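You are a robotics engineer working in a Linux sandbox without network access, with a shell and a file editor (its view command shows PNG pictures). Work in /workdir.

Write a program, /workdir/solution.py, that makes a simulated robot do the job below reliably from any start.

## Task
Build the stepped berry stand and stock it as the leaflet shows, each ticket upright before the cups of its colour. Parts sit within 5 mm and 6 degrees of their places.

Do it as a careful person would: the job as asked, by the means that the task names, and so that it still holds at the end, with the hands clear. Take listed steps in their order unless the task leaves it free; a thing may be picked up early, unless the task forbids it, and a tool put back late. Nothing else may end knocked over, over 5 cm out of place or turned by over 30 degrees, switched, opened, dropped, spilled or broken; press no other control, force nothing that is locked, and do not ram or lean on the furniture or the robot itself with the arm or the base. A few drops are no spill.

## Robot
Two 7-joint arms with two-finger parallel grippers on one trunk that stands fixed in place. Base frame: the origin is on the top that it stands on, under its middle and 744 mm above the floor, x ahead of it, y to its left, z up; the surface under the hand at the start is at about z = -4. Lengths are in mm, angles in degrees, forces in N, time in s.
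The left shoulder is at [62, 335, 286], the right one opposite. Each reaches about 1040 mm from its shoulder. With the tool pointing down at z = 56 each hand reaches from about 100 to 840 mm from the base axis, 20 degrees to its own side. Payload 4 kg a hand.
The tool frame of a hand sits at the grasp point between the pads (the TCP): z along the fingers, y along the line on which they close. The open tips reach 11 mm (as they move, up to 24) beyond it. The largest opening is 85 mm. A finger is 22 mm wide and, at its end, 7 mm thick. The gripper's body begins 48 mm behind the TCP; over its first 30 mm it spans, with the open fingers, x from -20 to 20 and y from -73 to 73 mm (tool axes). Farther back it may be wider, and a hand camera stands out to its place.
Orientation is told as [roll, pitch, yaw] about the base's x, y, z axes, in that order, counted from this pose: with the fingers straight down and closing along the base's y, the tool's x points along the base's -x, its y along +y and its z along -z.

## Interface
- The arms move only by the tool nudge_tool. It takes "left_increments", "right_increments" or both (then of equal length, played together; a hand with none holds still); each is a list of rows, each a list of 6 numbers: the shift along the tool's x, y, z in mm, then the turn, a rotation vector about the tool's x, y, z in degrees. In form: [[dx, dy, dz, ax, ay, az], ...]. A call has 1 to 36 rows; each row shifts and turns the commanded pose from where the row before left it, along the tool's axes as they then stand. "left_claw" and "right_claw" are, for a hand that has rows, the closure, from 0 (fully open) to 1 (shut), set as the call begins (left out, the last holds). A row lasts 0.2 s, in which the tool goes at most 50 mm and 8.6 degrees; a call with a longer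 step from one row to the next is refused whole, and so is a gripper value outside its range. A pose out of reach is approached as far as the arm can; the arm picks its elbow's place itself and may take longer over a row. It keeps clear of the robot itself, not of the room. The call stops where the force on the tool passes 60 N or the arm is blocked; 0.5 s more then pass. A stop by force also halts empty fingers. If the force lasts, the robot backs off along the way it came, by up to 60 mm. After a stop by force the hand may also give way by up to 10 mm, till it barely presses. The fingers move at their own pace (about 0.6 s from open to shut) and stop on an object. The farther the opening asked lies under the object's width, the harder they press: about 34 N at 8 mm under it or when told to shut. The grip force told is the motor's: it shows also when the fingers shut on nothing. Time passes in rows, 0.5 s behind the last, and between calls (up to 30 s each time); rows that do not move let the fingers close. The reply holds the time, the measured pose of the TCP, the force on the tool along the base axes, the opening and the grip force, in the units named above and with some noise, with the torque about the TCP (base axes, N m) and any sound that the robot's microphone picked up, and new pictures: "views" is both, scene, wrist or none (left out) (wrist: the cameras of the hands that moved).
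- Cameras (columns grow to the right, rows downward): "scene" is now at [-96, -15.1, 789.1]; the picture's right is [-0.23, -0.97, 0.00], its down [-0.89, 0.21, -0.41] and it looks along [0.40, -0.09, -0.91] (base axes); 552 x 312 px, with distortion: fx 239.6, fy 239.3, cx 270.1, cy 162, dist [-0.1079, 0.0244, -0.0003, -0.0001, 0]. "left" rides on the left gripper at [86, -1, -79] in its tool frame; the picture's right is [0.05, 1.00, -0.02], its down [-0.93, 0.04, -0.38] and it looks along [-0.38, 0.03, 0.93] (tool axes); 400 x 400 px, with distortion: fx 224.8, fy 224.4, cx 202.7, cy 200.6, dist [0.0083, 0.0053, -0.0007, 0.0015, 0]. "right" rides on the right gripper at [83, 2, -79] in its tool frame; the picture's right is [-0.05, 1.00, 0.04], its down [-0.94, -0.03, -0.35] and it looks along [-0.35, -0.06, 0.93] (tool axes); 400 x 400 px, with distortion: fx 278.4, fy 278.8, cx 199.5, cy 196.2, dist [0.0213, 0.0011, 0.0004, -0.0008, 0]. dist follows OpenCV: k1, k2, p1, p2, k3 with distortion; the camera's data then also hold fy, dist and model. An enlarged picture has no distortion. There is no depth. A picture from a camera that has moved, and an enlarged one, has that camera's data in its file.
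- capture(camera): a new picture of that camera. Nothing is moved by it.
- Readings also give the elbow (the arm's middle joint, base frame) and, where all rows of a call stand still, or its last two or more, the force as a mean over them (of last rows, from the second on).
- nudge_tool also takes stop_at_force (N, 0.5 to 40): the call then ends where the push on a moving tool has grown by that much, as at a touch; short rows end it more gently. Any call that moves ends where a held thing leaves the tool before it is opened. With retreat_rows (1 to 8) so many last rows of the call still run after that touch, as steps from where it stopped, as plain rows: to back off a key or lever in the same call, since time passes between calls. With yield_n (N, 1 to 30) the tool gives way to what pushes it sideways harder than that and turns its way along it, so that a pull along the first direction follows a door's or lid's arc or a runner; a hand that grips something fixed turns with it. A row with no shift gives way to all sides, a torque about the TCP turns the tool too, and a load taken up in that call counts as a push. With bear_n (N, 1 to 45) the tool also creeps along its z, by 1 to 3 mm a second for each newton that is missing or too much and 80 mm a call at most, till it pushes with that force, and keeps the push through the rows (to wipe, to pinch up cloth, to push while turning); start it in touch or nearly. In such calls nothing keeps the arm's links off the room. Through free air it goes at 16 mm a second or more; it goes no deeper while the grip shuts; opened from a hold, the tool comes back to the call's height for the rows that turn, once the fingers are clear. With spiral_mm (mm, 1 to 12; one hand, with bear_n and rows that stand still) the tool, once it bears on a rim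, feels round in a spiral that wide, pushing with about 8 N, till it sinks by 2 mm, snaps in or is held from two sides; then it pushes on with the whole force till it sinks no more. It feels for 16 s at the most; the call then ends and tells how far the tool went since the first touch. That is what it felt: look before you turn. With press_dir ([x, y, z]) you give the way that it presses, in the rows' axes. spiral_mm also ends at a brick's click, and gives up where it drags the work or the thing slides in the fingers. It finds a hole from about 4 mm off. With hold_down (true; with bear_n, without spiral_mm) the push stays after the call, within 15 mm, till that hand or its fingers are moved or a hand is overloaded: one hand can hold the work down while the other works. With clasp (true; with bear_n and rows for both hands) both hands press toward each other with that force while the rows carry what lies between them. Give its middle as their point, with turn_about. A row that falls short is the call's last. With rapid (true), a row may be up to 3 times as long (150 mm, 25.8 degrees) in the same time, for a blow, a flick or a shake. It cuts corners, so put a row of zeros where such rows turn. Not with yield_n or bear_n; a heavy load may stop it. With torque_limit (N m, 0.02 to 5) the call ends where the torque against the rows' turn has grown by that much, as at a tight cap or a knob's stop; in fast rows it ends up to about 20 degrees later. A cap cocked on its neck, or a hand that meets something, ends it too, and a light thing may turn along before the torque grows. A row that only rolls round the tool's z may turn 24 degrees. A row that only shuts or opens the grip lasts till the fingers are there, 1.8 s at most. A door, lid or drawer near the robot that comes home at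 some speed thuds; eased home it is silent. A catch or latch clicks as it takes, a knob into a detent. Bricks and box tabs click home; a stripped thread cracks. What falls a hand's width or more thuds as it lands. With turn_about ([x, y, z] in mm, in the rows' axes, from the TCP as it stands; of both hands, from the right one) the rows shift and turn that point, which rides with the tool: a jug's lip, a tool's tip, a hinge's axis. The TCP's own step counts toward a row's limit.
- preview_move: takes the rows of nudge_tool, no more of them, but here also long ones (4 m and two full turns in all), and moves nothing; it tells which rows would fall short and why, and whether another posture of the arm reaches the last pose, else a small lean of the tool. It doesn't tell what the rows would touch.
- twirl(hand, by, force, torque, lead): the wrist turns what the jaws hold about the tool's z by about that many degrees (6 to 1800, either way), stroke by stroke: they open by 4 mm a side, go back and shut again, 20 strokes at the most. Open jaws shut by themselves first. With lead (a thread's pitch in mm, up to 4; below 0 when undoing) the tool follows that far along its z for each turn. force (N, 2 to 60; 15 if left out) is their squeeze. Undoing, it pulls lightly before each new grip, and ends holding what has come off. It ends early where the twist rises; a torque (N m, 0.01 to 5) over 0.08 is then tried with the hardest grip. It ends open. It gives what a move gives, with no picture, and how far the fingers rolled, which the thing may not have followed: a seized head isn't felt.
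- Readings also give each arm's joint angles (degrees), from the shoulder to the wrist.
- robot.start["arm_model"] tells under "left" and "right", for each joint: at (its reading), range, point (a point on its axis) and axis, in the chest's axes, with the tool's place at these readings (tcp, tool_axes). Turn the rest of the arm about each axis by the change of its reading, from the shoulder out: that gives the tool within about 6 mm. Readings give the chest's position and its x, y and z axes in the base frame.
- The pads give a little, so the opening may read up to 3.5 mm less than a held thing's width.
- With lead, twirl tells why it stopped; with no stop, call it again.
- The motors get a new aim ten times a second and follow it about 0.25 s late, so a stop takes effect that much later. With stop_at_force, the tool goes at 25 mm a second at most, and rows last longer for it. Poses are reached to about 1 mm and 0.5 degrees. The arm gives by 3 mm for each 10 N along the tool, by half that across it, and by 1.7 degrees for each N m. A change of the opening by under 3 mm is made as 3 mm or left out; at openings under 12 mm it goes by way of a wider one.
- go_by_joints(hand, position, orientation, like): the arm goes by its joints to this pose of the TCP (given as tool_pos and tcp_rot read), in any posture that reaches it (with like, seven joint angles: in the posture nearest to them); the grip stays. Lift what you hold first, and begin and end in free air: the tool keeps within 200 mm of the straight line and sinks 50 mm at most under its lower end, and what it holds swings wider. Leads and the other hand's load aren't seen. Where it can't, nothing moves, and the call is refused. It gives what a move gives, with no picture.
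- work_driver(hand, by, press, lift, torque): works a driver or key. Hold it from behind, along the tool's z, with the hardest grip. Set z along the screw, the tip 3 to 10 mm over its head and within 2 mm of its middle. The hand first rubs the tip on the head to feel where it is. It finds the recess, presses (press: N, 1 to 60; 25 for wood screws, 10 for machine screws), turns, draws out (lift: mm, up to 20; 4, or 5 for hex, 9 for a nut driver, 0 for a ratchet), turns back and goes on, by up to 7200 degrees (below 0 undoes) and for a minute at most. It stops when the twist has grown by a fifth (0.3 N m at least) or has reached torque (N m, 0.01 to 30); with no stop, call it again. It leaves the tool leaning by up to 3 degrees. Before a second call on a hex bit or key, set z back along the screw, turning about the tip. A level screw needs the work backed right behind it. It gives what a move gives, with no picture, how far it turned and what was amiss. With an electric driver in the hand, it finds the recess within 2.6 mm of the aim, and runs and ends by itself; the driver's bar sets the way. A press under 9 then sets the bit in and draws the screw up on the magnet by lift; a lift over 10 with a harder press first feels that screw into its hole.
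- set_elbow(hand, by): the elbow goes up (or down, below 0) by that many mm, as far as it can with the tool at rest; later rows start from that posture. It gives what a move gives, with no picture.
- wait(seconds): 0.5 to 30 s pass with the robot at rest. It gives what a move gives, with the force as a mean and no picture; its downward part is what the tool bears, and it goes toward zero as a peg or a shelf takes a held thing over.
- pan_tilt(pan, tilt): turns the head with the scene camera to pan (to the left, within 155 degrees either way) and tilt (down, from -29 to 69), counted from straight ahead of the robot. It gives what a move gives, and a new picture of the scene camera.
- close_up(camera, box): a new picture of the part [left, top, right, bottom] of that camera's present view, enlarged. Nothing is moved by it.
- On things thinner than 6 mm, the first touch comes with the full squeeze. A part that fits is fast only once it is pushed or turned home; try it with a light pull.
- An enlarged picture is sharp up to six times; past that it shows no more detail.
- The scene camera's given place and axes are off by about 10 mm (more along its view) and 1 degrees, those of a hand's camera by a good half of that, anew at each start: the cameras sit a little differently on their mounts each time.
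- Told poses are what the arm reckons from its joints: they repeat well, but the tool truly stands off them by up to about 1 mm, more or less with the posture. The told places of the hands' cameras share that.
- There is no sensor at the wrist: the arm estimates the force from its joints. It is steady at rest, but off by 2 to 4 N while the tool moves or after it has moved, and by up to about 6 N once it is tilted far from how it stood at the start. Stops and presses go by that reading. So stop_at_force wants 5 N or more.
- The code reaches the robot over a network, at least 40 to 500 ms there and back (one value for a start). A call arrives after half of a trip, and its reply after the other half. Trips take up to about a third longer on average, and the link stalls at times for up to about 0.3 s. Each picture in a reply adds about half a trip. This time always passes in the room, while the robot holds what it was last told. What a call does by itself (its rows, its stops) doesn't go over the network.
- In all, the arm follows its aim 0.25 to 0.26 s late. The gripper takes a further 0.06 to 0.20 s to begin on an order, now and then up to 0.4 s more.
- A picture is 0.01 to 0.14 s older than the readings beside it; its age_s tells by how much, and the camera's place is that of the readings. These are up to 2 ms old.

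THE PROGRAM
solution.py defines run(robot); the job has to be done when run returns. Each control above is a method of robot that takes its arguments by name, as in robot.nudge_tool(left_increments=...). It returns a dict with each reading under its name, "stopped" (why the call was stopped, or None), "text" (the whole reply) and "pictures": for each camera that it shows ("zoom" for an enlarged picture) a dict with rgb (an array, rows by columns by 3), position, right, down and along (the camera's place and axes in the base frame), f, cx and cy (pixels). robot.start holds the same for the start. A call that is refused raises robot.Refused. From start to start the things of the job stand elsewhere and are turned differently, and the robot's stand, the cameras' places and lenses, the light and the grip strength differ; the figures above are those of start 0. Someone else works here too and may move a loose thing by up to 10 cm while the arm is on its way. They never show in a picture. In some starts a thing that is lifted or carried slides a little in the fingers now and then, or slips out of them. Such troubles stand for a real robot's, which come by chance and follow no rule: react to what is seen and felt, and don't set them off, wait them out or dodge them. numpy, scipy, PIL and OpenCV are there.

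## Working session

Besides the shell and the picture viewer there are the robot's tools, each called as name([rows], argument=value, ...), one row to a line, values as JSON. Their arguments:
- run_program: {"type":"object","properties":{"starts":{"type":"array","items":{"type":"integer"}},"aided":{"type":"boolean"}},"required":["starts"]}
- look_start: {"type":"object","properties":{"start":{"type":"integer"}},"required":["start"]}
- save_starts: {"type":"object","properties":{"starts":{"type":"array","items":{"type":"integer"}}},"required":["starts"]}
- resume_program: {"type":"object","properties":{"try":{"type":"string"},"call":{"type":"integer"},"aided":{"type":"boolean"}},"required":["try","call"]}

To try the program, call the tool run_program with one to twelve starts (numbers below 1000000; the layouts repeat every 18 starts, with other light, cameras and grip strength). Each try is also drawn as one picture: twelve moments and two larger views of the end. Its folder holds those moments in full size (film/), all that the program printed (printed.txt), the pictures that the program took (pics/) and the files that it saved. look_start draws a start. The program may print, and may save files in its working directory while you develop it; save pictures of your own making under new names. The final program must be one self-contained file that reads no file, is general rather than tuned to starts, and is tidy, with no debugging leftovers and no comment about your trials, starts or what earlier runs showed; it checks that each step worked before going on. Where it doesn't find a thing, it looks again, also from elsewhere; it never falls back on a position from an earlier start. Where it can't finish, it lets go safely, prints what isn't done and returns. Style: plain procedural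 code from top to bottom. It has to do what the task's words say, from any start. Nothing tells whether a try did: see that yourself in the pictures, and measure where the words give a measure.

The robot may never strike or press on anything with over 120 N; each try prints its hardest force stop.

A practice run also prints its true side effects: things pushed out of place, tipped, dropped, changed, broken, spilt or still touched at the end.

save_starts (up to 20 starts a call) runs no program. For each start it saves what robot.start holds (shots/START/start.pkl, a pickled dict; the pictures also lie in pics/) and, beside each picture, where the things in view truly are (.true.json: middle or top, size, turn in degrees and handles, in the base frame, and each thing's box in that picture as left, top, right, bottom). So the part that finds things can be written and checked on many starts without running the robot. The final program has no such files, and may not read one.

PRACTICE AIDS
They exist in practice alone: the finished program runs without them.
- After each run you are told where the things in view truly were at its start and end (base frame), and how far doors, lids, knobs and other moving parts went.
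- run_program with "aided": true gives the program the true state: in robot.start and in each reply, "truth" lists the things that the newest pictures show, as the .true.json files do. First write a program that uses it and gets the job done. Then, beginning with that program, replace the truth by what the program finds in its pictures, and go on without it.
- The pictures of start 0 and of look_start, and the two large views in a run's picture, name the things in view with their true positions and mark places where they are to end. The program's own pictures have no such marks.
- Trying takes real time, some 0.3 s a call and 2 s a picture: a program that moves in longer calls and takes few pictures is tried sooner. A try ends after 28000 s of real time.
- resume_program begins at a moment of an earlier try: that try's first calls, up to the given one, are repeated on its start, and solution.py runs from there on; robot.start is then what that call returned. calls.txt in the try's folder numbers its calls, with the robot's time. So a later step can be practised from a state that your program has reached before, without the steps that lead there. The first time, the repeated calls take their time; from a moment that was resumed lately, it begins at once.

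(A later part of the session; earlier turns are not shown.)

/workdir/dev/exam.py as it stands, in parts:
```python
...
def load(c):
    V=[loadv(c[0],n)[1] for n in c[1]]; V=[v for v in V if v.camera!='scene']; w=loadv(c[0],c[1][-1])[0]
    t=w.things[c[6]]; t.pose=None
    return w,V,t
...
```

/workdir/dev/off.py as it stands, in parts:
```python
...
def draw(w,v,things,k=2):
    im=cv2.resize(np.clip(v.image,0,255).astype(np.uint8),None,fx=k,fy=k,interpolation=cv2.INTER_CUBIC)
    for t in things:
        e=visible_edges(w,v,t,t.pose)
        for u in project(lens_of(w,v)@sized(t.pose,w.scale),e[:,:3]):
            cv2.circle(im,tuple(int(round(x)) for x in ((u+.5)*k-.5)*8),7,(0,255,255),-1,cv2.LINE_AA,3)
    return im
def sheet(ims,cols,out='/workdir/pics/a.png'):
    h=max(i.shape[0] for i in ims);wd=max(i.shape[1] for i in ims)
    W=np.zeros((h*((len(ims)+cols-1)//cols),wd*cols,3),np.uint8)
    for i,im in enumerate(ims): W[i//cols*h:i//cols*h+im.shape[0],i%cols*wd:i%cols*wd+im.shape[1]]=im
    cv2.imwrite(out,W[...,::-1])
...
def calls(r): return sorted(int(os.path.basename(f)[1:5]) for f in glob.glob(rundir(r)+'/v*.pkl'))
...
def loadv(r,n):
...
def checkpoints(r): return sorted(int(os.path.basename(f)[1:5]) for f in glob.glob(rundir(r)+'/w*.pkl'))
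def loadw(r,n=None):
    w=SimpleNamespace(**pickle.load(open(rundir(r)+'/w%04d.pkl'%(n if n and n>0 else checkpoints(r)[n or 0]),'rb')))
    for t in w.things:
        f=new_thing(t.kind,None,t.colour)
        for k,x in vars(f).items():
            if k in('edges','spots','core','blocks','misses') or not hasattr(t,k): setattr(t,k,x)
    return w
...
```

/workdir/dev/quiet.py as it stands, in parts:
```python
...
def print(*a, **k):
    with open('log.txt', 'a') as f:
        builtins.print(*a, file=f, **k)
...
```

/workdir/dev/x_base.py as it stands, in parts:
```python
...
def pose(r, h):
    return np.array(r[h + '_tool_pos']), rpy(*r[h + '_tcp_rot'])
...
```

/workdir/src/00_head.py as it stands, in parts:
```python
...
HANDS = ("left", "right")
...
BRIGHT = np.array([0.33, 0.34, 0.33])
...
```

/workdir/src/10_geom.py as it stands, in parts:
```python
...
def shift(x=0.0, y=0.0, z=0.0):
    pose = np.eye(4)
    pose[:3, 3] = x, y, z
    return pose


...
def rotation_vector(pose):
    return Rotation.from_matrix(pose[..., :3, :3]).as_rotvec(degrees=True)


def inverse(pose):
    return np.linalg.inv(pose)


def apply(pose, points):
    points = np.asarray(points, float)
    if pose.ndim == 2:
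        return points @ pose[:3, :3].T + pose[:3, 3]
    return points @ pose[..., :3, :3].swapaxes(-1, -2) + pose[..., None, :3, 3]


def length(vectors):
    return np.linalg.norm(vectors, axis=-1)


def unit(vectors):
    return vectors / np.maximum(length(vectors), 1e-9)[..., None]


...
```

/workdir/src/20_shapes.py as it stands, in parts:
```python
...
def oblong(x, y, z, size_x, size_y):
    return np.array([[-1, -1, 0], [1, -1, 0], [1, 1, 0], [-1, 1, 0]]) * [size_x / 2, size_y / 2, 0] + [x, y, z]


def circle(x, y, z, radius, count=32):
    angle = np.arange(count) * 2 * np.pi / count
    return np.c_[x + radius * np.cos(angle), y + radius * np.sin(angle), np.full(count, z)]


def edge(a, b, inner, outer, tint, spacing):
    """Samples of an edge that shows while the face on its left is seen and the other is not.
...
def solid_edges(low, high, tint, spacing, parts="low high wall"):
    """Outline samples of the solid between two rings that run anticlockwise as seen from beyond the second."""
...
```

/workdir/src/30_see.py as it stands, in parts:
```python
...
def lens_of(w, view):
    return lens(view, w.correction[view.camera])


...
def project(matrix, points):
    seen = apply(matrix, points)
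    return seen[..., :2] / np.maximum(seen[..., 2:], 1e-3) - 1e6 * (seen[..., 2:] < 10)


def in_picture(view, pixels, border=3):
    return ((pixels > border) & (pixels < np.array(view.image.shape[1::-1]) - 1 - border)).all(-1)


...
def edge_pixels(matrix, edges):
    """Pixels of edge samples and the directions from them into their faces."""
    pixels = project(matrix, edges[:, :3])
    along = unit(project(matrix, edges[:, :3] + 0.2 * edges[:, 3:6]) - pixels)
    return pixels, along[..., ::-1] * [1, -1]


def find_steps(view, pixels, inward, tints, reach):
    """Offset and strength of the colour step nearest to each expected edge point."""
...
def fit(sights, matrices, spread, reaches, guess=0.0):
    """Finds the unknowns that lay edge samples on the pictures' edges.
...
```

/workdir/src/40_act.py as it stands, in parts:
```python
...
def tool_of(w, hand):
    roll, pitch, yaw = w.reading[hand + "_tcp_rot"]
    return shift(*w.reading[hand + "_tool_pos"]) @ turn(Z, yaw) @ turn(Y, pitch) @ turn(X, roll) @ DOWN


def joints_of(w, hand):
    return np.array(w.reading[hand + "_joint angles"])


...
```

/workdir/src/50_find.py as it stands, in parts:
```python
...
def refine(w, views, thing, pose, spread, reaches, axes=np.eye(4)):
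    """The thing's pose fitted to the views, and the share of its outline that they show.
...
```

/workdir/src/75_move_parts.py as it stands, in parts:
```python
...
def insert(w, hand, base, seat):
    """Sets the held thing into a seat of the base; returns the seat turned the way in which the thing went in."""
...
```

```bash
cd /workdir && grep -h -A1 calibrated runs/068_*/log.txt runs/057_*/log.txt | grep calibrated | sed 's/.*})*//'; cat > /tmp/a.py <<'E'
import sys; sys.path.insert(0,'/workdir/dev')
from off import *
r='068_start123457'
W=loadw(r); ims=[]
for n in calls(r):
    if n>checkpoints(r)[0]: break
    w,v=loadv(r,n)
    if v.camera=='right':
        print(n,v.camera,v.pose[:3,3],tool_of(w,'right')[:3,2],joints_of(w,'right'))
        ims.append((255*(draw(W,v,[W.plinth],1)/255)**.6).astype(np.uint8))
sheet(ims,4)
E
python3 /tmp/a.py; sed -n '/^def plinth_shape/,/^def slot/p' src/20_shapes.py
```

```text
 [0.98 0.98 1.   0.99 1.   0.94 1.   1.   0.92 0.63 0.96 0.93 0.97 0.72 0.66] [400.34 -38.58  -5.59] -88.35531978449578 279.06617453107987
 [0.97 0.96 1.   1.   1.   0.94 1.   0.99 0.97 1.   0.99 1.   1.   1.   0.96] [352.97 -21.28  -0.53] -77.40442149059325 270.64410914253244
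 [0.96 0.95 1.   0.94 0.99 1.   1.   0.99 0.93 1.   0.99 1.   0.94] [293.77 151.05  -2.94] -90.35687630913061 290.3610318838217
 [0.35 0.39 0.62 0.06 0.05 0.05 0.17 0.39 0.43 0.71 0.06 0.06 0.06 0.2  5.57 4.17 3.11 0.27 0.34 0.17 0.29 0.06 0.08 0.23 0.05 0.  ] [0.97 0.94 1.   1.   1.   0.96 1.   0.97 0.94 1.   0.96 1.   0.99 1.   0.91] [351.01 -72.57  -9.64] -94.33385113294234 290.9608164827074
 [0.46 0.58 0.79 0.09 0.07 0.07 0.22 0.41 0.42 0.74 0.06 0.06 0.06 0.19 4.67 3.42 2.79 0.23 0.3  0.16 0.29 0.07 0.09 0.26 0.07 0.  ] [0.95 0.92 1.   0.99 0.99 0.96 1.   0.98 0.97 1.   0.93 1.   1.   1.   0.95] [263.47  52.97  -2.87] -93.94632941560202 282.76361042587257
 [0.38 0.53 0.73 0.07 0.05 0.06 0.19 0.45 0.48 0.75 0.07 0.06 0.06 0.21 4.62 3.37 3.02 0.22 0.28 0.14 0.29 0.07 0.09 0.28 0.07 0.  ] [0.98 0.96 1.   1.   1.   0.95 1.   1.   0.97 1.   1.   1.   0.99 1.   0.95] [367.59 -35.75  -9.47] -97.1064252533938 310.75854230322375
 [0.32 0.39 0.67 0.06 0.05 0.06 0.18 0.45 0.41 0.71 0.06 0.07 0.06 0.2  4.6  3.64 3.07 0.24 0.3  0.16 0.29 0.06 0.08 0.27 0.06 0.  ] [0.96 0.93 1.   0.97 0.98 0.95 1.   0.99 0.94 0.99 0.96 0.97 0.99 1.   0.97] [294.68 150.05  -3.05] -90.31446206470788 290.108903746543
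 [0.53 0.61 0.88 0.09 0.08 0.07 0.24 0.41 0.45 0.73 0.06 0.06 0.06 0.21 5.25 4.03 3.17 0.26 0.33 0.17 0.29 0.08 0.1  0.27 0.07 0.  ] [0.97 0.88 1.   0.95 0.97 0.97 0.96 0.92 0.93 1.   0.96 0.95 0.99 1.   0.91] [375.33  52.43  -1.36] -92.99930514423444 280.1818347633742
 [0.38 0.48 0.75 0.07 0.06 0.06 0.2  0.43 0.42 0.76 0.06 0.07 0.07 0.21 4.83 4.23 3.04 0.27 0.3  0.17 0.29 0.08 0.1  0.28 0.07 0.  ] [0.96 0.95 0.99 0.96 1.   0.99 1.   0.99 0.91 0.99 0.99 0.99 0.99 1.   0.97] [335.88  49.92  -7.38] -104.74064538430109 288.1065206763796
 [0.38 0.47 0.75 0.07 0.05 0.06 0.19 0.41 0.42 0.71 0.06 0.06 0.06 0.2  5.27 4.04 3.06 0.27 0.33 0.17 0.29 0.07 0.08 0.27 0.06 0.  ] [0.98 0.94 1.   1.   1.   0.96 1.   0.94 0.99 1.   0.94 0.99 1.   1.   0.96] [369.99 -90.36  -2.71] -97.95816854522474 277.7238769176285
 [0.49 0.53 0.72 0.08 0.07 0.07 0.2  0.32 0.47 0.62 0.07 0.05 0.07 0.17 5.02 3.58 3.34 0.22 0.31 0.16 0.29 0.08 0.09 0.27 0.07 0.  ] [1.   0.92 0.99 0.86 0.96 0.97 0.99 0.93 0.9  1.   1.   0.97 0.95 1.   0.96] [402.41  42.61  -3.85] 174.5265993618967 307.97609413002647
54 right [ 585.8 -198.4  292.1] [-0.12  0.12 -0.98] [ 18.1  33.    1.5  75.9  -9.9  76.  -59.1]
57 right [461.8 -17.5 320.7] [ 0.34 -0.   -0.94] [ 50.   19.   -2.  103.4  22.3  47.2 -65.7]
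60 right [634.1  65.5 392.9] [ 0.  0. -1.] [ 33.2  47.7  -0.4  31.6   0.2 100.5  11.7]
63 right [501.9  84.6 246.3] [-0.  0. -1.] [41.9 36.4 -1.9 80.9  1.2 62.7  1.2]
66 right [466.3 207.3 340.9] [-0.  0. -1.] [53.1 42.4 -2.1 51.4  1.3 86.1 -9.6]
69 right [394.8  49.8 389.2] [-0.    0.34 -0.94] [ 34.2  14.9   0.2  95.3 -19.3  60.   64.4]
72 right [240.6 128.4 254.9] [ 0.12 -0.12 -0.98] [64.1 28.9 -0.7 90.5 10.8 64.3 65.3]
77 right [ 308.1 -519.4  390.9] [ 0. -0. -1.] [-46.8  -5.    3.3 109.6   0.2  75.1  64.7]
def plinth_shape():
    p = PLINTH
    edges = [solid_edges(oblong(0, 0, 0, p.length, p.width), oblong(0, 0, p.height, p.length, p.width), WOODEN, 14),
             ring_edges(oblong(0, p.rail_y, p.rail_top, p.rail_length, p.rail_width), BRIGHT, 10)]
    for i in (-1, 1):
        groove = oblong(i * p.groove_x, p.groove_y, p.height, p.groove_width, p.groove_length)
        edges.append(ring_edges(groove, -BRIGHT, 5))
    for i in (-1, 0, 1):
        edges.append(ring_edges(oblong(i * p.pitch, p.rail_y, p.rail_top, p.slot_length, p.slot_width), -BRIGHT, 6))
    blocks = [block([-p.length / 2, -p.width / 2, 0], [p.length / 2, p.width / 2, p.height]),
              block([-p.rail_length / 2, p.rail_y - p.rail_width / 2, 0],
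                    [p.rail_length / 2, p.rail_y + p.rail_width / 2, p.rail_top])]
    spots = np.vstack([circle(0, 0, p.height, 100, 8), oblong(0, 0, p.height, 200, 200)])
    return np.vstack(edges), np.array(blocks), spots


def side_shape():
    s = SIDE
    profile, edges, blocks = [[-1.5 * s.run, 0, 0]], [], []
    for i in range(3):
        x, top = (i - 1) * s.run, s.low + i * s.rise
        profile += [[x - s.run / 2, 0, top], [x + s.run / 2, 0, top]]
        peg = circle(x, 0, top, s.peg_radius, 16)
        edges += [solid_edges(peg, peg + s.peg_shoulder * Z, WOODEN, 4),
                  ring_edges(oblong(x, 0, top, s.run, s.thickness), CHALKY, 6),
                  edge(*oblong(x, 0, top, s.run, s.thickness)[[3, 0]], Z, -Z, CHALKY, 1.5)]
        blocks += [block([x - s.run / 2, -s.thickness / 2, 0], [1.5 * s.run, s.thickness / 2, top]),
                   block([x - 2.7, -2.7, top], [x + 2.7, 2.7, top + s.peg_height])]
    profile = np.array(profile + [[1.5 * s.run, 0, 0]])
    edges.append(solid_edges(profile - Y * s.thickness / 2, profile + Y * s.thickness / 2, CHALKY, 6))
    spots = [[(i - 1) * s.run + x, 0, s.low + i * s.rise - z]
             for i in range(3) for x, z in ((-24, 7), (-12, 1), (12, 1), (24, 7))]
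    return np.vstack(edges), np.array(blocks), np.array(spots)


def tread_shape():
    t = TREAD
    edges = [solid_edges(oblong(0, 0, 0, t.length, t.width), oblong(0, 0, t.height, t.length, t.width), WOODEN, 8)]
    edges += [ring_edges(circle(i * t.pitch, 0, t.height, t.pocket_radius), -BRIGHT, 8) for i in (-1, 0, 1)]
    edges += [ring_edges(circle(i * t.hole_x, 0, t.height, t.hole_radius, 16), -BRIGHT, 8) for i in (-1, 1)]
    blocks = [block([-t.length / 2, -t.width / 2, 0], [t.length / 2, t.width / 2, t.height])]
    return np.vstack(edges), np.array(blocks), np.vstack([oblong(0, 0, t.height, x, 34) for x in (74, 200, 254)])


def ticket_shape(tint):
    t = TICKET
    edges = solid_edges(oblong(0, 0, 0, t.length, t.thickness), oblong(0, 0, t.height, t.length, t.thickness), tint, 2)
    blocks = [block([-t.length / 2, -t.thickness / 2, 0], [t.length / 2, t.thickness / 2, t.height])]
    return edges, np.array(blocks), np.array([[x, 0, z] for x in (-22, -18, 18, 22) for z in (20, 36)])


def slot_shape():
```

View /workdir/pics/a.png

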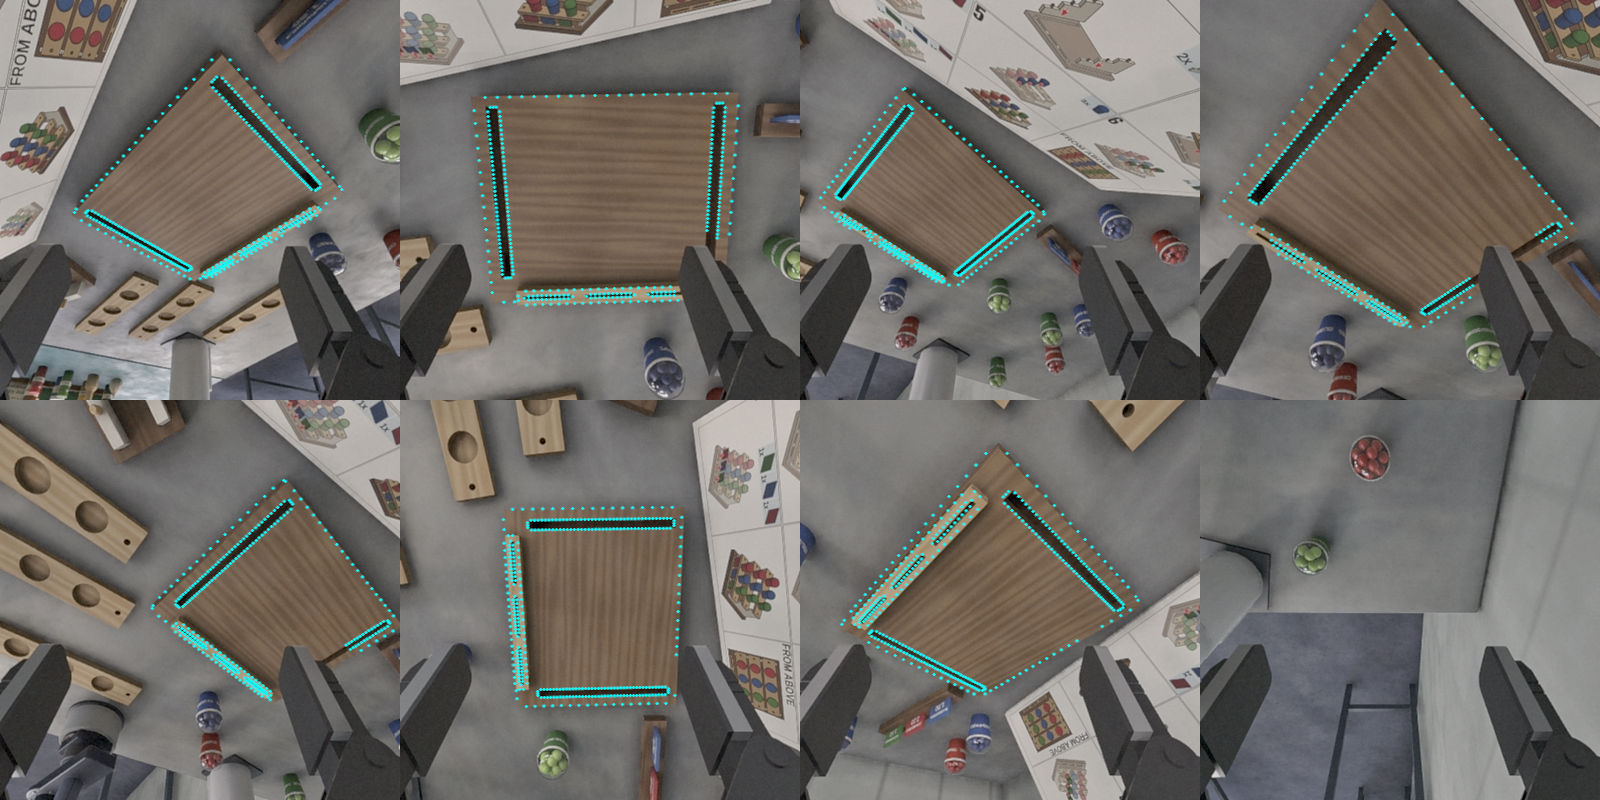

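```bash
cd /workdir && cat > /tmp/a.py <<'E'
import sys; sys.path.insert(0,'/workdir/dev')
from off import *
for r in ('068_start123457','068_start2003'):
  W=loadw(r); W.things=W.things[:1]
  for n in calls(r):
    if n>checkpoints(r)[0]: break
    w,v=loadv(r,n)
    if v.camera!='scene':
        p,s=refine(W,[v],W.plinth,W.plinth.pose,[5,5,5,1,1,1],[5,3,2,2,2])
        if s: print(n,v.camera,(p-W.plinth.pose)[:3,3],rotation_vector(p@inverse(W.plinth.pose)),round(s,2), (inverse(tool_of(w,v.camera))@v.pose)[:3,3], w.reading['clock'])
E
python3 /tmp/a.py; sed -n 50,75p runs/068_start123457/calls.txt; cat src/10_geom.py | sed -n '/^def read_arm/,$p'; sed -n '/^def tip_reach/,/^def arm_blocks/p' src/20_shapes.py
```

```text
25 left [ 0.04 -0.26  0.23] [-0.17 -0.06  0.01] 0.98 [ 80.     4.05 -74.16] 52.9
28 left [-0.15 -0.15 -0.14] [-0.    0.14 -0.  ] 1.0 [ 79.83   4.21 -74.28] 57.4
31 left [ 0.01 -0.06 -0.01] [-0.07  0.16  0.02] 0.99 [ 79.91   4.36 -74.19] 64.4
34 left [-0.22  0.03 -0.13] [-0.08  0.15  0.02] 1.0 [ 79.63   3.8  -74.29] 69.2
37 left [ 0.03  0.01 -0.12] [-0.09  0.05  0.04] 0.94 [ 79.77   4.08 -74.29] 73.2
40 left [-0.32 -0.01  0.04] [-0.2   0.22  0.02] 1.0 [ 79.6    4.13 -74.39] 80.0
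43 left [-0.59 -0.01 -0.37] [-0.15  0.1  -0.01] 1.0 [ 80.04   3.58 -74.07] 84.3
54 right [0.79 0.58 0.18] [-0.14 -0.28 -0.14] 0.95 [ 76.93   2.54 -74.39] 110.9
57 right [0.78 1.44 1.24] [ 0.01 -0.23 -0.06] 1.0 [ 77.33   2.52 -74.64] 115.3
60 right [1.69 0.13 0.41] [ 0.01 -0.41 -0.13] 0.98 [ 77.05   2.68 -74.73] 121.9
63 right [ 0.92 -0.02  1.39] [ 0.18 -0.26 -0.13] 1.0 [ 77.27   2.9  -74.67] 126.8
66 right [0.98 0.84 1.26] [ 0.15 -0.16 -0.1 ] 0.99 [ 77.2    2.55 -74.47] 131.0
69 right [ 2.24 -0.16  1.46] [ 0.15 -0.18 -0.13] 1.0 [ 77.13   2.9  -74.53] 137.5
72 right [1.53 1.04 1.53] [ 0.23  0.11 -0.1 ] 0.93 [ 76.96   2.47 -74.6 ] 141.8
25 left [-0.27  0.49 -0.08] [0.   0.11 0.04] 0.95 [ 79.96  -1.73 -78.95] 49.3
28 left [-0.5  -0.06 -0.11] [-0.01  0.14  0.01] 1.0 [ 80.27  -1.86 -79.16] 53.0
31 left [ 0.08  0.19 -0.45] [0.06 0.12 0.05] 1.0 [ 80.08  -1.77 -78.4 ] 59.5
34 left [-0.03  0.1  -0.07] [0.04 0.11 0.03] 1.0 [ 79.97  -1.49 -79.05] 62.5
37 left [-0.28 -0.01  0.01] [0.08 0.02 0.07] 0.94 [ 80.11  -1.77 -78.75] 65.7
40 left [0.49 0.27 0.11] [-0.01  0.09  0.04] 1.0 [ 80.12  -1.42 -78.85] 70.9
43 left [-0.13  0.11 -0.21] [0.02 0.07 0.02] 0.99 [ 80.02  -1.72 -78.63] 74.5
54 right [-0.22 -0.09 -0.65] [ 0.09  0.03 -0.03] 0.97 [ 83.43  -4.66 -75.94] 98.2
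57 right [ 0.52 -0.05  0.39] [-0.05  0.18  0.02] 1.0 [ 83.38  -4.78 -76.5 ] 102.5
60 right [ 0.09 -0.24 -0.11] [-0.05 -0.11 -0.04] 0.99 [ 83.57  -4.67 -75.94] 108.9
63 right [ 0.34 -0.01  0.18] [-0.02  0.12 -0.06] 1.0 [ 83.57  -4.81 -76.24] 112.8
66 right [0.25 0.37 0.26] [ 0.07  0.16 -0.07] 0.99 [ 83.64  -4.74 -75.84] 116.1
69 right [-0.5  -0.21  0.46] [-0.12  0.07 -0.02] 1.0 [ 83.6   -4.77 -76.32] 122.2
72 right [ 0.28 -0.85 -0.45] [-0.06 -0.13  0.02] 0.99 [ 83.25  -4.29 -75.91] 125.8
80 left [-1.26 -0.75 -0.53] [-0.25  0.1   0.13] 0.99 [ 80.1   -1.84 -78.9 ] 152.2
50 103.0 s nudge_tool
51 105.4 s nudge_tool
52 109.6 s go_by_joints
53 110.9 s wait
54 111.2 s close_up
55 114.0 s go_by_joints
56 115.3 s wait
57 115.6 s close_up
58 120.6 s go_by_joints
59 121.9 s wait
60 122.2 s close_up
61 125.6 s go_by_joints
62 126.8 s wait
63 127.1 s close_up
64 129.7 s go_by_joints
65 131.0 s wait
66 131.3 s close_up
67 136.2 s go_by_joints
68 137.5 s wait
69 137.8 s close_up
70 140.6 s go_by_joints
71 141.8 s wait
72 142.1 s close_up
73 147.0 s go_by_joints
74 148.2 s wait
75 163.0 s go_by_joints
def read_arm(start, hand):
    model = start["arm_model"][hand]
    chest, tool = shift(*start["chest position"]), shift(*model["tcp"])
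    chest[:3, :3] = Rotation.from_matrix(np.array(start["chest axes"]).T).as_matrix()
    tool[:3, :3] = Rotation.from_matrix(np.array(model["tool_axes"]).T).as_matrix()
    arm = SimpleNamespace(chest=chest, tool=tool, at=np.array(model["at"]), limits=np.array(model["range"]),
                          points=np.array(model["point"]), axes=unit(np.array(model["axis"])))
    arm.upright, places, axes = (value[0] for value in chain(arm, np.zeros(7)))
    arm.signs = np.sign(axes @ (Y + Z))
    arm.shoulder = np.r_[places[0, :2], places[1, 2]]
    arm.links = np.diff([places[1, 2], places[3, 2], places[5, 2], arm.upright[2, 3]])
    return arm


def follow(arm, joints, poses, rounds=3):
    """Least joint motion that brings the tool to nearby poses, and whether it gets there."""
    joints = np.array(np.atleast_2d(joints), float)
    for _ in range(rounds + 1):
        tool, places, axes = chain(arm, joints)
        miss = np.c_[(poses[..., :3, 3] - tool[:, :3, 3]) / 1000,
                     np.radians(rotation_vector(poses[..., :3, :3] @ tool[:, :3, :3].swapaxes(1, 2)))]
        rates = np.concatenate([np.cross(axes, tool[:, None, :3, 3] - places) / 1000, axes], 2)
        step = rates @ np.linalg.solve(rates.swapaxes(1, 2) @ rates + 1e-5 * np.eye(6), miss[..., None])
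        joints += np.clip(np.degrees(step[..., 0]), -20, 20)
    return joints, length(miss) < 1.5e-3


def postures(arm, poses, swivels):
    """Joint angles for tool poses, the elbow swung from its highest place by the given angles."""
    upper, fore, hand = arm.links
    reach = poses[:, :3, 3] - hand * poses[:, :3, 2] - arm.shoulder
    span = np.clip(length(reach), 1.1 * (upper - fore), 0.999 * (upper + fore))
    along = unit(reach)
    side = unit(np.cross(Z, along))
    out = (upper ** 2 - fore ** 2 + span ** 2) / (2 * span)
    swivels = np.radians(swivels)[:, None]
    elbow = along * out[:, None] + np.sqrt(upper ** 2 - out ** 2)[:, None] * (
        np.cos(swivels) * np.cross(along, side) + np.sin(swivels) * side)
    sense = np.where((elbow[:, :2] * along[:, :2]).sum(1) < 0, -1.0, 1.0)
    frame = np.tile(np.eye(4), (len(poses), 1, 1))
    joints = []
    for link, sign in ((elbow, sense), (along * span[:, None] - elbow, 1.0), (poses[:, :3, 2], None)):
        x, y, z = np.einsum("nij,ni->jn", frame[:, :3, :3], link)
        if sign is None:
            sign = np.where(x < -np.abs(y), -1.0, 1.0)
        joints += [bearing(sign * x, sign * y), sign * bearing(z, np.hypot(x, y))]
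        frame = frame @ turn(Z, joints[-2]) @ turn(Y, joints[-1])
    rest = frame[:, :3, :3].swapaxes(1, 2) @ poses[:, :3, :3] @ arm.upright[:3, :3].T
    joints.append(bearing(rest[:, 0, 0], rest[:, 1, 0]))
    joints, reached = follow(arm, np.stack(joints, 1) * arm.signs, poses, 2)
    return wrap(joints), reached


def joint_room(arm, joints):
    """Degrees left to the nearest joint limit; a nearly straight or sharply bent elbow counts as close to one."""
    room = np.minimum(joints - arm.limits[:, 0], arm.limits[:, 1] - joints).min(-1)
    return np.minimum(room, np.interp(joints[..., 3], [14, 75, 132, 140, 144], [0, 61, 4, 3, 0]))


def tip_reach(opening):
    """How far the finger tips stand out beyond the tool's middle."""
    return 24 - 57 * (1 - np.sqrt(1 - ((opening / 2 - 6) / 57) ** 2))


@cache
def hand_blocks(opening):
    """Five blocks for the body and the camera, then those of the fingers."""
    tip, half = tip_reach(opening), opening / 2
    blocks = [block([-20, -64 - opening / 10, -105], [20, 64 + opening / 10, -56], 8),
              block([-38, -40, -200], [38, 40, -96], 20),
              block([-54, -17, -121], [-30, 17, -82]),
              block([64, -17, -116], [103, 17, -78], 8),
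              block([36, -48, -170], [81, 48, -136], 6)]
    for sign in (-1, 1):
        blocks += [block([-11, sign * half, tip - 38], [11, sign * (half + 7), tip]),
                   block([-11, sign * half, tip - 40], [11, sign * (half + 13.5), tip - 6])]
        root, knuckle, back, heel, crank = [1, sign, 1] * np.array([
            [0, 13, -77], [0, half + 8, tip - 45], [0, half + 9, tip - 14], [0, half + 26, tip - 51],
            [0, 55 + opening / 11, -63 - opening / 4]])
        for a, b, width in ((root, knuckle, 19.5), (knuckle, heel, 14), (back, heel, 14), (heel, crank, 16)):
            link = block([-width, -length(b - a) / 2 - 6, -6], [width, length(b - a) / 2 + 6, 6], 4)
            blocks.append(moved(link, shift(*(a + b) / 2) @ turn(X, bearing(*(b - a)[1:])))[0])
    return np.array(blocks)


def arm_blocks(w, hand):
```

```bash
cd /workdir && sed -n '1,75p' src/20_shapes.py; cat > /tmp/cal.py <<'E'
import sys; sys.path.insert(0,'/workdir/dev')
from off import *
def calviews(r):
    vs=[]
    for n in calls(r):
        if n>checkpoints(r)[0]: break
        w,v=loadv(r,n)
        if v.camera!='scene' and not w.correction['left'].any():
            v.tool=tool_of(w,v.camera); v.joints=joints_of(w,v.camera); v.width=w.reading[v.camera+'_width']; vs.append(v)
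    return vs
def pad_edges(half=42.5,tip=11):
    e=np.vstack([solid_edges(oblong(0,s*(half+3.5),tip-36,22,7),oblong(0,s*(half+3.5),tip,22,7),-BRIGHT,2) for s in(-1,1)])
    return e[np.abs(e[:,1])<half+6.9]
def outline(e,eye):
    rays=unit(eye-e[:,:3]); along,inner,outer=np.einsum("ni,nji->jn",rays,e[:,3:12].reshape(-1,3,3))
    return e[(outer<=0)&(inner>0)&(e[:,2]>-24)]
if __name__=='__main__':
    ims=[]
    for r in ('068_start123457','068_start2003'):
        W=loadw(r); vs=calviews(r)
        for v in (vs[3],vs[10]):
            e=outline(pad_edges(),W.mount[v.camera][:3,3]); k=2.2
            im=cv2.resize((255*(v.image.clip(0,255)/255)**.55).astype(np.uint8),None,fx=k,fy=k,interpolation=cv2.INTER_CUBIC)
            for u in project(lens_of(W,v)@v.tool,e[:,:3]): cv2.circle(im,tuple(int(round(x)) for x in ((u+.5)*k-.5)*8),8,(0,255,255),-1,cv2.LINE_AA,3)
            ims.append(im[440:])
    sheet(ims,2)
E
python3 /tmp/cal.py
```

```text
# ---------------------------------------------------------------- shapes of the parts

def block(low, high, rounding=0.0):
    """A box with rounded edges as one row: axes, middle, half sizes, rounding."""
    low, high = np.asarray(low, float), np.asarray(high, float)
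    return np.r_[np.eye(3).ravel(), (low + high) / 2, np.abs(high - low) / 2 - rounding, rounding]


def rod(a, b, radius):
    along = unit(np.subtract(b, a))
    side = unit(np.cross(along, np.eye(3)[np.argmin(np.abs(along))]))
    return np.r_[side, np.cross(along, side), along, np.add(a, b) / 2, 0, 0, length(np.subtract(b, a)) / 2, radius]


def moved(blocks, pose, scale=1.0):
    blocks = np.reshape(blocks, (-1, 16))
    axes = blocks[:, :9].reshape(-1, 3, 3) @ pose[:3, :3].T
    return np.c_[axes.reshape(-1, 9), apply(pose, blocks[:, 9:12] * scale), blocks[:, 12:] * scale]


def within_blocks(points, blocks):
    """Coordinates of points in the axes of each block."""
    axes = blocks[:, :9].reshape(-1, 3, 3)
    local = points @ axes.reshape(-1, 3).T - np.einsum("nij,nj->ni", axes, blocks[:, 9:12]).ravel()
    return local.reshape(*points.shape[:-1], -1, 3)


def oblong(x, y, z, size_x, size_y):
    return np.array([[-1, -1, 0], [1, -1, 0], [1, 1, 0], [-1, 1, 0]]) * [size_x / 2, size_y / 2, 0] + [x, y, z]


def circle(x, y, z, radius, count=32):
    angle = np.arange(count) * 2 * np.pi / count
    return np.c_[x + radius * np.cos(angle), y + radius * np.sin(angle), np.full(count, z)]


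def edge(a, b, inner, outer, tint, spacing):
    """Samples of an edge that shows while the face on its left is seen and the other is not.

    A row holds the place, the edge's direction, the two faces' normals and the colour weights.
    """
    count = max(1, round(length(b - a) / spacing))
    share = (np.arange(count)[:, None] + 1) / (count + 1)
    return np.c_[a + (b - a) * share, np.tile(np.r_[unit(b - a), inner, outer, tint], (count, 1))]


def moved_edges(edges, pose, scale=1.0):
    directions = edges[:, 3:12].reshape(-1, 3) @ pose[:3, :3].T
    return np.c_[apply(pose, edges[:, :3] * scale), directions.reshape(-1, 9), edges[:, 12:]]


def solid_edges(low, high, tint, spacing, parts="low high wall"):
    """Outline samples of the solid between two rings that run anticlockwise as seen from beyond the second."""
    up = unit(high.mean(0) - low.mean(0))
    walls = unit(np.cross(np.roll(low, -1, 0) - low, high - low))
    rows = []
    for i, wall in enumerate(walls):
        j = (i + 1) % len(walls)
        for part, a, b, other in (("low", low[i], low[j], -up), ("high", high[j], high[i], up),
                                  ("wall", low[j], high[j], walls[j])):
            if part in parts:
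                rows += [edge(a, b, wall, other, tint, spacing), edge(b, a, other, wall, tint, spacing)]
    return np.vstack(rows)


def ring_edges(ring, tint, spacing):
    """Samples of a patch or hole on an upward face."""
    return np.vstack([edge(a, b, Z, -Z, tint, spacing) for a, b in zip(ring, np.roll(ring, -1, 0))])


def plinth_shape():
    p = PLINTH
    edges = [solid_edges(oblong(0, 0, 0, p.length, p.width), oblong(0, 0, p.height, p.length, p.width), WOODEN, 14),
             ring_edges(oblong(0, p.rail_y, p.rail_top, p.rail_length, p.rail_width), BRIGHT, 10)]
    for i in (-1, 1):
```

View /workdir/pics/a.png

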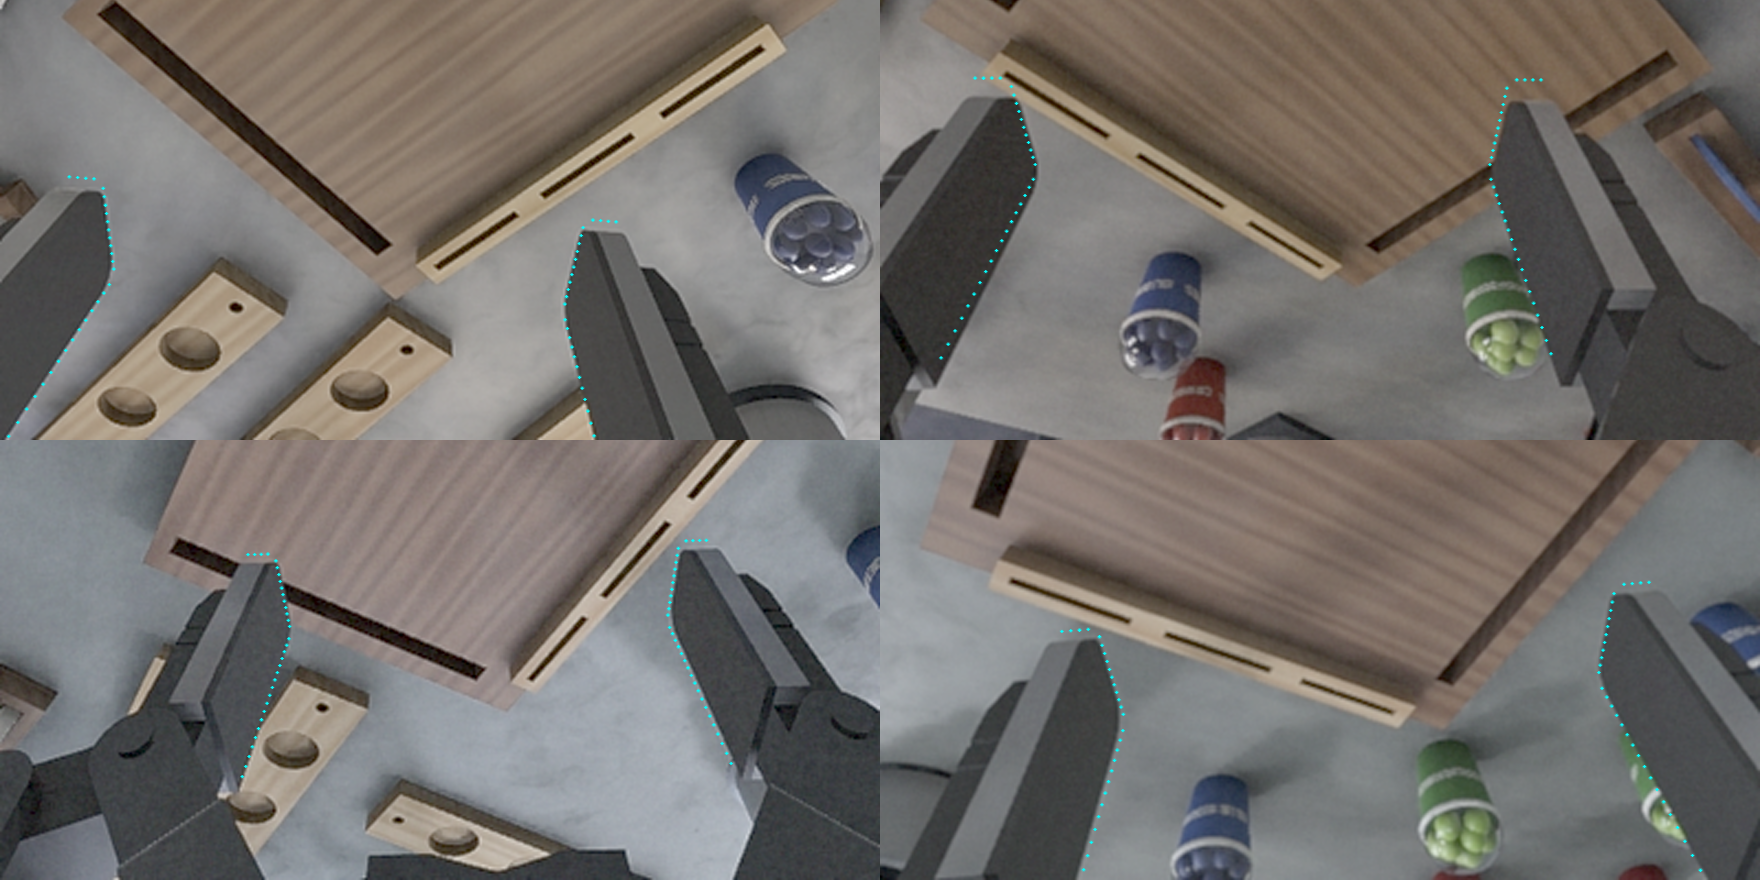

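```bash
cd /workdir && cat > /tmp/a.py <<'E'
import sys; sys.path.insert(0,'/tmp')
from cal import *
seen={}
for d in sorted(glob.glob('/workdir/runs/0[2-6]*')):
    r=os.path.basename(d)
    try:
        if not checkpoints(r) or checkpoints(r)[0]<50: continue
        vs=calviews(r)
        if len(vs)<10: continue
        W=loadw(r)
    except Exception as e: continue
    key=tuple(np.round(W.mount['left'][:3,3]))
    seen[r.split('start')[1]]=(r,W,vs)
for r,W,vs in seen.values(): W.things=W.things[:1]; W.plinth=W.things[0]
pickle.dump(list(seen.values()),open('/tmp/calset.pkl','wb')); print(len(seen),[ (r,len(vs)) for r,_,vs in seen.values()])
E
python3 /tmp/a.py; cat >> /tmp/cal.py <<'E'
def pads(half=42.5,tip=11,side=11,d=1.2):
    rows=[]
    for s in(-1,1):
        for a,b in (([-side,half,-20],[-side,half,tip-5]),([-side+5,half,tip],[side-5,half,tip]),([side-d,half+1,tip-d],[side-d,half+6.5,tip-d])):
            a,b=np.array([a,b])[::-s]*[1,s,1]
            rows.append(edge(a,b,Z,Z,-BRIGHT,length(b-a)/6))
    return np.vstack(rows)
def padfit(W,vs,h,E=pads()):
    sights=[(v,E[in_picture(v,project(lens_of(W,v)@v.tool,E[:,:3]),8)]) for v in vs if v.camera==h]
    val,sd,sh=fit(sights,lambda x:[lens_of(W,v)@v.tool@shift(*x) for v,_ in sights],[4,4,4],[8,5,3,2,2])
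    return val,sd,sh.mean(),len(sights[0][1])
E
cat > /tmp/a.py <<'E'
import sys; sys.path.insert(0,'/tmp')
from cal import *
A=[]
for r,W,vs in pickle.load(open('/tmp/calset.pkl','rb')):
    o=[padfit(W,vs,h) for h in HANDS]; A+=[x[0] for x in o]
    print(r,*['%s %.2f %d'%(x[0],x[2],x[3]) for x in o],np.ptp([v.width for v in vs]).round(1))
print(o[0][1],np.median(A,0),np.std(A,0))
E
python3 /tmp/a.py
```

```text
41 [('020_start1', 14), ('021_start10', 14), ('020_start11', 14), ('020_start12', 14), ('020_start3', 14), ('021_start7', 14), ('023_start8', 14), ('023_start13', 14), ('023_start14', 14), ('023_start15', 14), ('021_start16', 14), ('021_start17', 14), ('021_start2', 14), ('023_start5', 14), ('021_start9', 14), ('023_start4', 14), ('035_start72', 14), ('043_start73', 14), ('035_start74', 14), ('043_start75', 14), ('043_start78', 14), ('043_start79', 14), ('043_start81', 14), ('043_start82', 14), ('050_start100', 14), ('050_start101', 14), ('050_start102', 14), ('050_start103', 14), ('050_start104', 14), ('057_start110', 14), ('057_start114', 14), ('057_start115', 14), ('057_start117', 14), ('057_start119', 14), ('057_start120', 14), ('057_start124', 14), ('057_start125', 14), ('065_start1011', 14), ('068_start123457', 14), ('068_start2003', 14), ('068_start2007', 12)]
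020_start1 [-0.05 -0.34 -0.48] 0.83 36 [ 0.23  0.06 -0.79] 0.67 36 0.0
021_start10 [-0.13  0.1   0.36] 0.79 36 [-0.21  0.28 -0.37] 0.78 36 0.0
020_start11 [-0.1   0.52  0.11] 0.90 36 [0.3  0.   0.14] 0.80 36 0.0
020_start12 [-0.05 -0.34 -0.48] 0.83 36 [ 0.23  0.06 -0.79] 0.67 36 0.0
020_start3 [ 0.04  0.3  -1.07] 0.74 36 [ 0.71  0.14 -1.18] 0.74 36 0.0
021_start7 [-0.15 -0.41 -0.4 ] 0.85 36 [-0.31  0.51 -0.02] 0.69 36 0.0
023_start8 [-0.36 -0.32 -0.46] 0.90 36 [ 0.05  0.3  -0.43] 0.79 36 0.0
023_start13 [-0.17  0.89 -0.71] 0.87 36 [-0.48 -0.27 -0.82] 0.80 36 0.0
023_start14 [ 0.55 -0.03 -0.64] 0.94 36 [-0.03  0.04  0.22] 0.68 36 0.0
023_start15 [-0.08  0.33  0.44] 0.81 36 [-0.16 -0.16 -0.33] 0.71 36 0.0
021_start16 [ 0.44  0.29 -0.24] 0.75 36 [-0.26  0.31 -0.64] 0.66 29 0.2
021_start17 [ 0.27 -0.12 -0.38] 0.68 35 [ 0.14 -0.06  0.12] 0.73 36 0.0
021_start2 [-0.17 -0.41  0.17] 0.78 32 [0.83 0.48 0.06] 0.63 36 0.0
023_start5 [ 0.25  0.54 -0.38] 0.93 36 [0.04 0.04 0.05] 0.76 36 0.0
021_start9 [ 0.21 -0.09 -0.81] 0.80 36 [ 0.12  0.03 -0.29] 0.67 31 0.0
023_start4 [ 0.02  0.07 -0.97] 0.81 36 [-0.07 -0.28 -1.16] 0.66 36 0.5
035_start72 [-0.11 -0.13 -0.83] 0.75 36 [ 0.23  0.   -0.58] 0.68 36 0.0
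043_start73 [0.25 0.04 0.17] 0.87 35 [-0.58 -0.23  1.08] 0.81 36 0.4
035_start74 [-0.41 -0.4  -0.98] 0.77 36 [-0.12  0.23 -1.07] 0.75 36 0.0
043_start75 [ 0.46 -0.57 -0.62] 0.75 36 [ 0.74  0.27 -0.74] 0.71 36 0.0
043_start78 [ 0.1  -0.02 -0.64] 0.86 36 [ 0.08  0.33 -0.02] 0.65 36 0.0
043_start79 [-0.02  0.27 -1.06] 0.83 36 [-0.28 -0.38 -1.56] 0.69 36 0.0
043_start81 [-0.89  0.37 -0.71] 0.85 36 [-0.8  -0.32 -0.19] 0.62 36 0.0
043_start82 [ 0.23  0.5  -0.68] 0.81 36 [-0.32  0.13 -0.44] 0.72 36 0.0
050_start100 [-0.89  0.74 -1.48] 0.75 36 [-0.64 -0.37 -1.02] 0.82 36 0.0
050_start101 [-0.97 -0.62  0.47] 0.76 36 [-0.16 -0.09  0.19] 0.68 36 0.3
050_start102 [-0.58  0.51 -0.22] 0.85 36 [-0.14  0.25  0.81] 0.67 36 0.0
050_start103 [ 0.29  0.45 -1.48] 0.77 34 [ 0.35  0.75 -1.54] 0.77 36 0.0
050_start104 [-0.07 -0.1  -0.86] 0.87 36 [-0.29  0.08 -0.61] 0.76 36 0.0
057_start110 [-0.34 -0.15 -0.47] 0.89 35 [ 0.24  0.62 -0.89] 0.65 36 0.0
057_start114 [-0.45  0.63 -1.24] 0.83 36 [-0.14  0.34 -0.5 ] 0.69 36 0.0
057_start115 [-0.7   0.2   0.06] 0.89 36 [-0.35 -0.43 -0.55] 0.68 36 0.0
057_start117 [ 0.37 -0.07  0.06] 0.81 35 [-0.19  0.59 -0.22] 0.78 36 0.0
057_start119 [0.03 0.34 0.08] 0.81 36 [0.06 1.05 0.35] 0.74 36 0.0
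057_start120 [ 0.85  0.22 -0.69] 0.82 36 [ 0.15  1.28 -0.37] 0.60 36 0.0
057_start124 [-0.02  0.39 -0.17] 0.88 36 [-0.6   0.42 -0.21] 0.71 36 0.0
057_start125 [-0.05  0.54 -0.2 ] 0.87 36 [-0.61 -0.43  0.2 ] 0.78 36 0.0
065_start1011 [-0.18  0.52  0.16] 0.77 36 [-0.52  0.41  0.12] 0.71 36 0.5
068_start123457 [-0.11  0.09  0.18] 0.79 33 [-2.05  0.15 -0.08] 0.67 36 0.4
068_start2003 [ 0.07  0.36 -0.13] 0.86 36 [ 0.42 -0.23  0.16] 0.78 34 0.0
068_start2007 [-0.56 -0.14 -0.06] 0.82 36 [ 0.07 -0.16 -0.28] 0.72 36 0.0
[0.18 0.08 0.21] [-0.07  0.1  -0.38] [0.44 0.37 0.53]
```

```bash
cd /workdir && cat > /tmp/a.py <<'E'
import sys; sys.path.insert(0,'/tmp')
from cal import *
D=pickle.load(open('/tmp/calset.pkl','rb'))
E=pads(tip=10.6,d=1.2)
for h in HANDS:
  A=[];B=[]
  for r,W,vs in D:
    x=padfit(W,vs,h,E)[0]
    for xx,out in((x,A),(0*x,B)):
      rows=[]
      for v in vs:
        if v.camera!=h: continue
        M=lens_of(W,v)@v.tool@shift(*xx); px,inw=edge_pixels(M,E); o,s=find_steps(v,px,inw,E[:,12:],5)
        dist=apply(M,E[:,:3])[:,2]
        rows.append(np.where((s>.03)&in_picture(v,px,8),o*dist/v.focal,np.nan))
      out.append(np.nanmedian(rows,0))
  print(h); print(np.nanmedian(A,0).reshape(2,-1)); print(np.nanstd(A,0).reshape(2,-1)); print(np.nanmedian(B,0).reshape(2,-1))
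r,W,vs=D[-2]; v=vs[12]; im=np.median([v.image for v in vs[7:]],0); x=padfit(W,vs,'right',E)[0]; k=4
im=cv2.resize((255*(im.clip(0,255)/255)**.55).astype(np.uint8),None,fx=k,fy=k,interpolation=cv2.INTER_CUBIC)
for u in project(lens_of(W,v)@v.tool@shift(*x),E[:,:3]): cv2.circle(im,tuple(int(round(x)) for x in ((u+.5)*k-.5)*8),12,(0,255,255),-1,cv2.LINE_AA,3)
sheet([im[1000:]],1)
E
python3 -W ignore /tmp/a.py
```

```text
left
[[ 0.13  0.16  0.13  0.15  0.17  0.14 -0.12 -0.14 -0.16 -0.16 -0.16 -0.16  0.11  0.26  0.28  0.14  0.1   0.08]
 [ 0.16  0.16  0.17  0.17  0.18  0.17 -0.13 -0.12 -0.12 -0.09 -0.12 -0.13  0.04  0.04  0.1   0.29  0.28  0.13]]
[[0.09 0.08 0.08 0.08 0.09 0.09 0.08 0.08 0.1  0.09 0.09 0.1  0.13 0.18 0.23 0.18 0.14 0.16]
 [0.1  0.1  0.1  0.09 0.09 0.08 0.09 0.08 0.08 0.08 0.1  0.11 0.12 0.12 0.15 0.24 0.14 0.11]]
[[ 0.    0.02  0.01  0.05  0.04 -0.01 -0.26 -0.21 -0.27 -0.25 -0.25 -0.22  0.13  0.28  0.34  0.17  0.13  0.09]
 [ 0.28  0.3   0.3   0.29  0.34  0.36 -0.08 -0.04  0.04 -0.06 -0.09 -0.08  0.14  0.16  0.25  0.41  0.32  0.27]]
right
[[ 0.1   0.12  0.12  0.14  0.13  0.15 -0.14 -0.14 -0.12 -0.12 -0.13 -0.12  0.26  0.5   0.66  0.08  0.05  0.08]
 [ 0.13  0.11  0.11  0.11  0.13  0.12 -0.14 -0.11 -0.11 -0.12 -0.12 -0.12  0.23  0.18  0.35  1.08  0.66  0.3 ]]
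[[0.08 0.09 0.09 0.09 0.08 0.09 0.09 0.12 0.14 0.1  0.09 0.09 0.18 0.28 0.53 0.62 0.43 0.39]
 [0.09 0.18 0.09 0.09 0.1  0.1  0.1  0.11 0.1  0.1  0.1  0.1  0.51 0.62 0.76 0.42 0.23 0.17]]
[[ 0.03  0.03  0.08  0.08  0.09  0.11 -0.25 -0.3  -0.28 -0.31 -0.24 -0.23  0.36  0.72  0.71  0.14  0.07  0.19]
 [ 0.22  0.19  0.18  0.22  0.21  0.23 -0.   -0.02  0.01 -0.02 -0.    0.02  0.11  0.4   0.85  0.9   0.65  0.3 ]]
```

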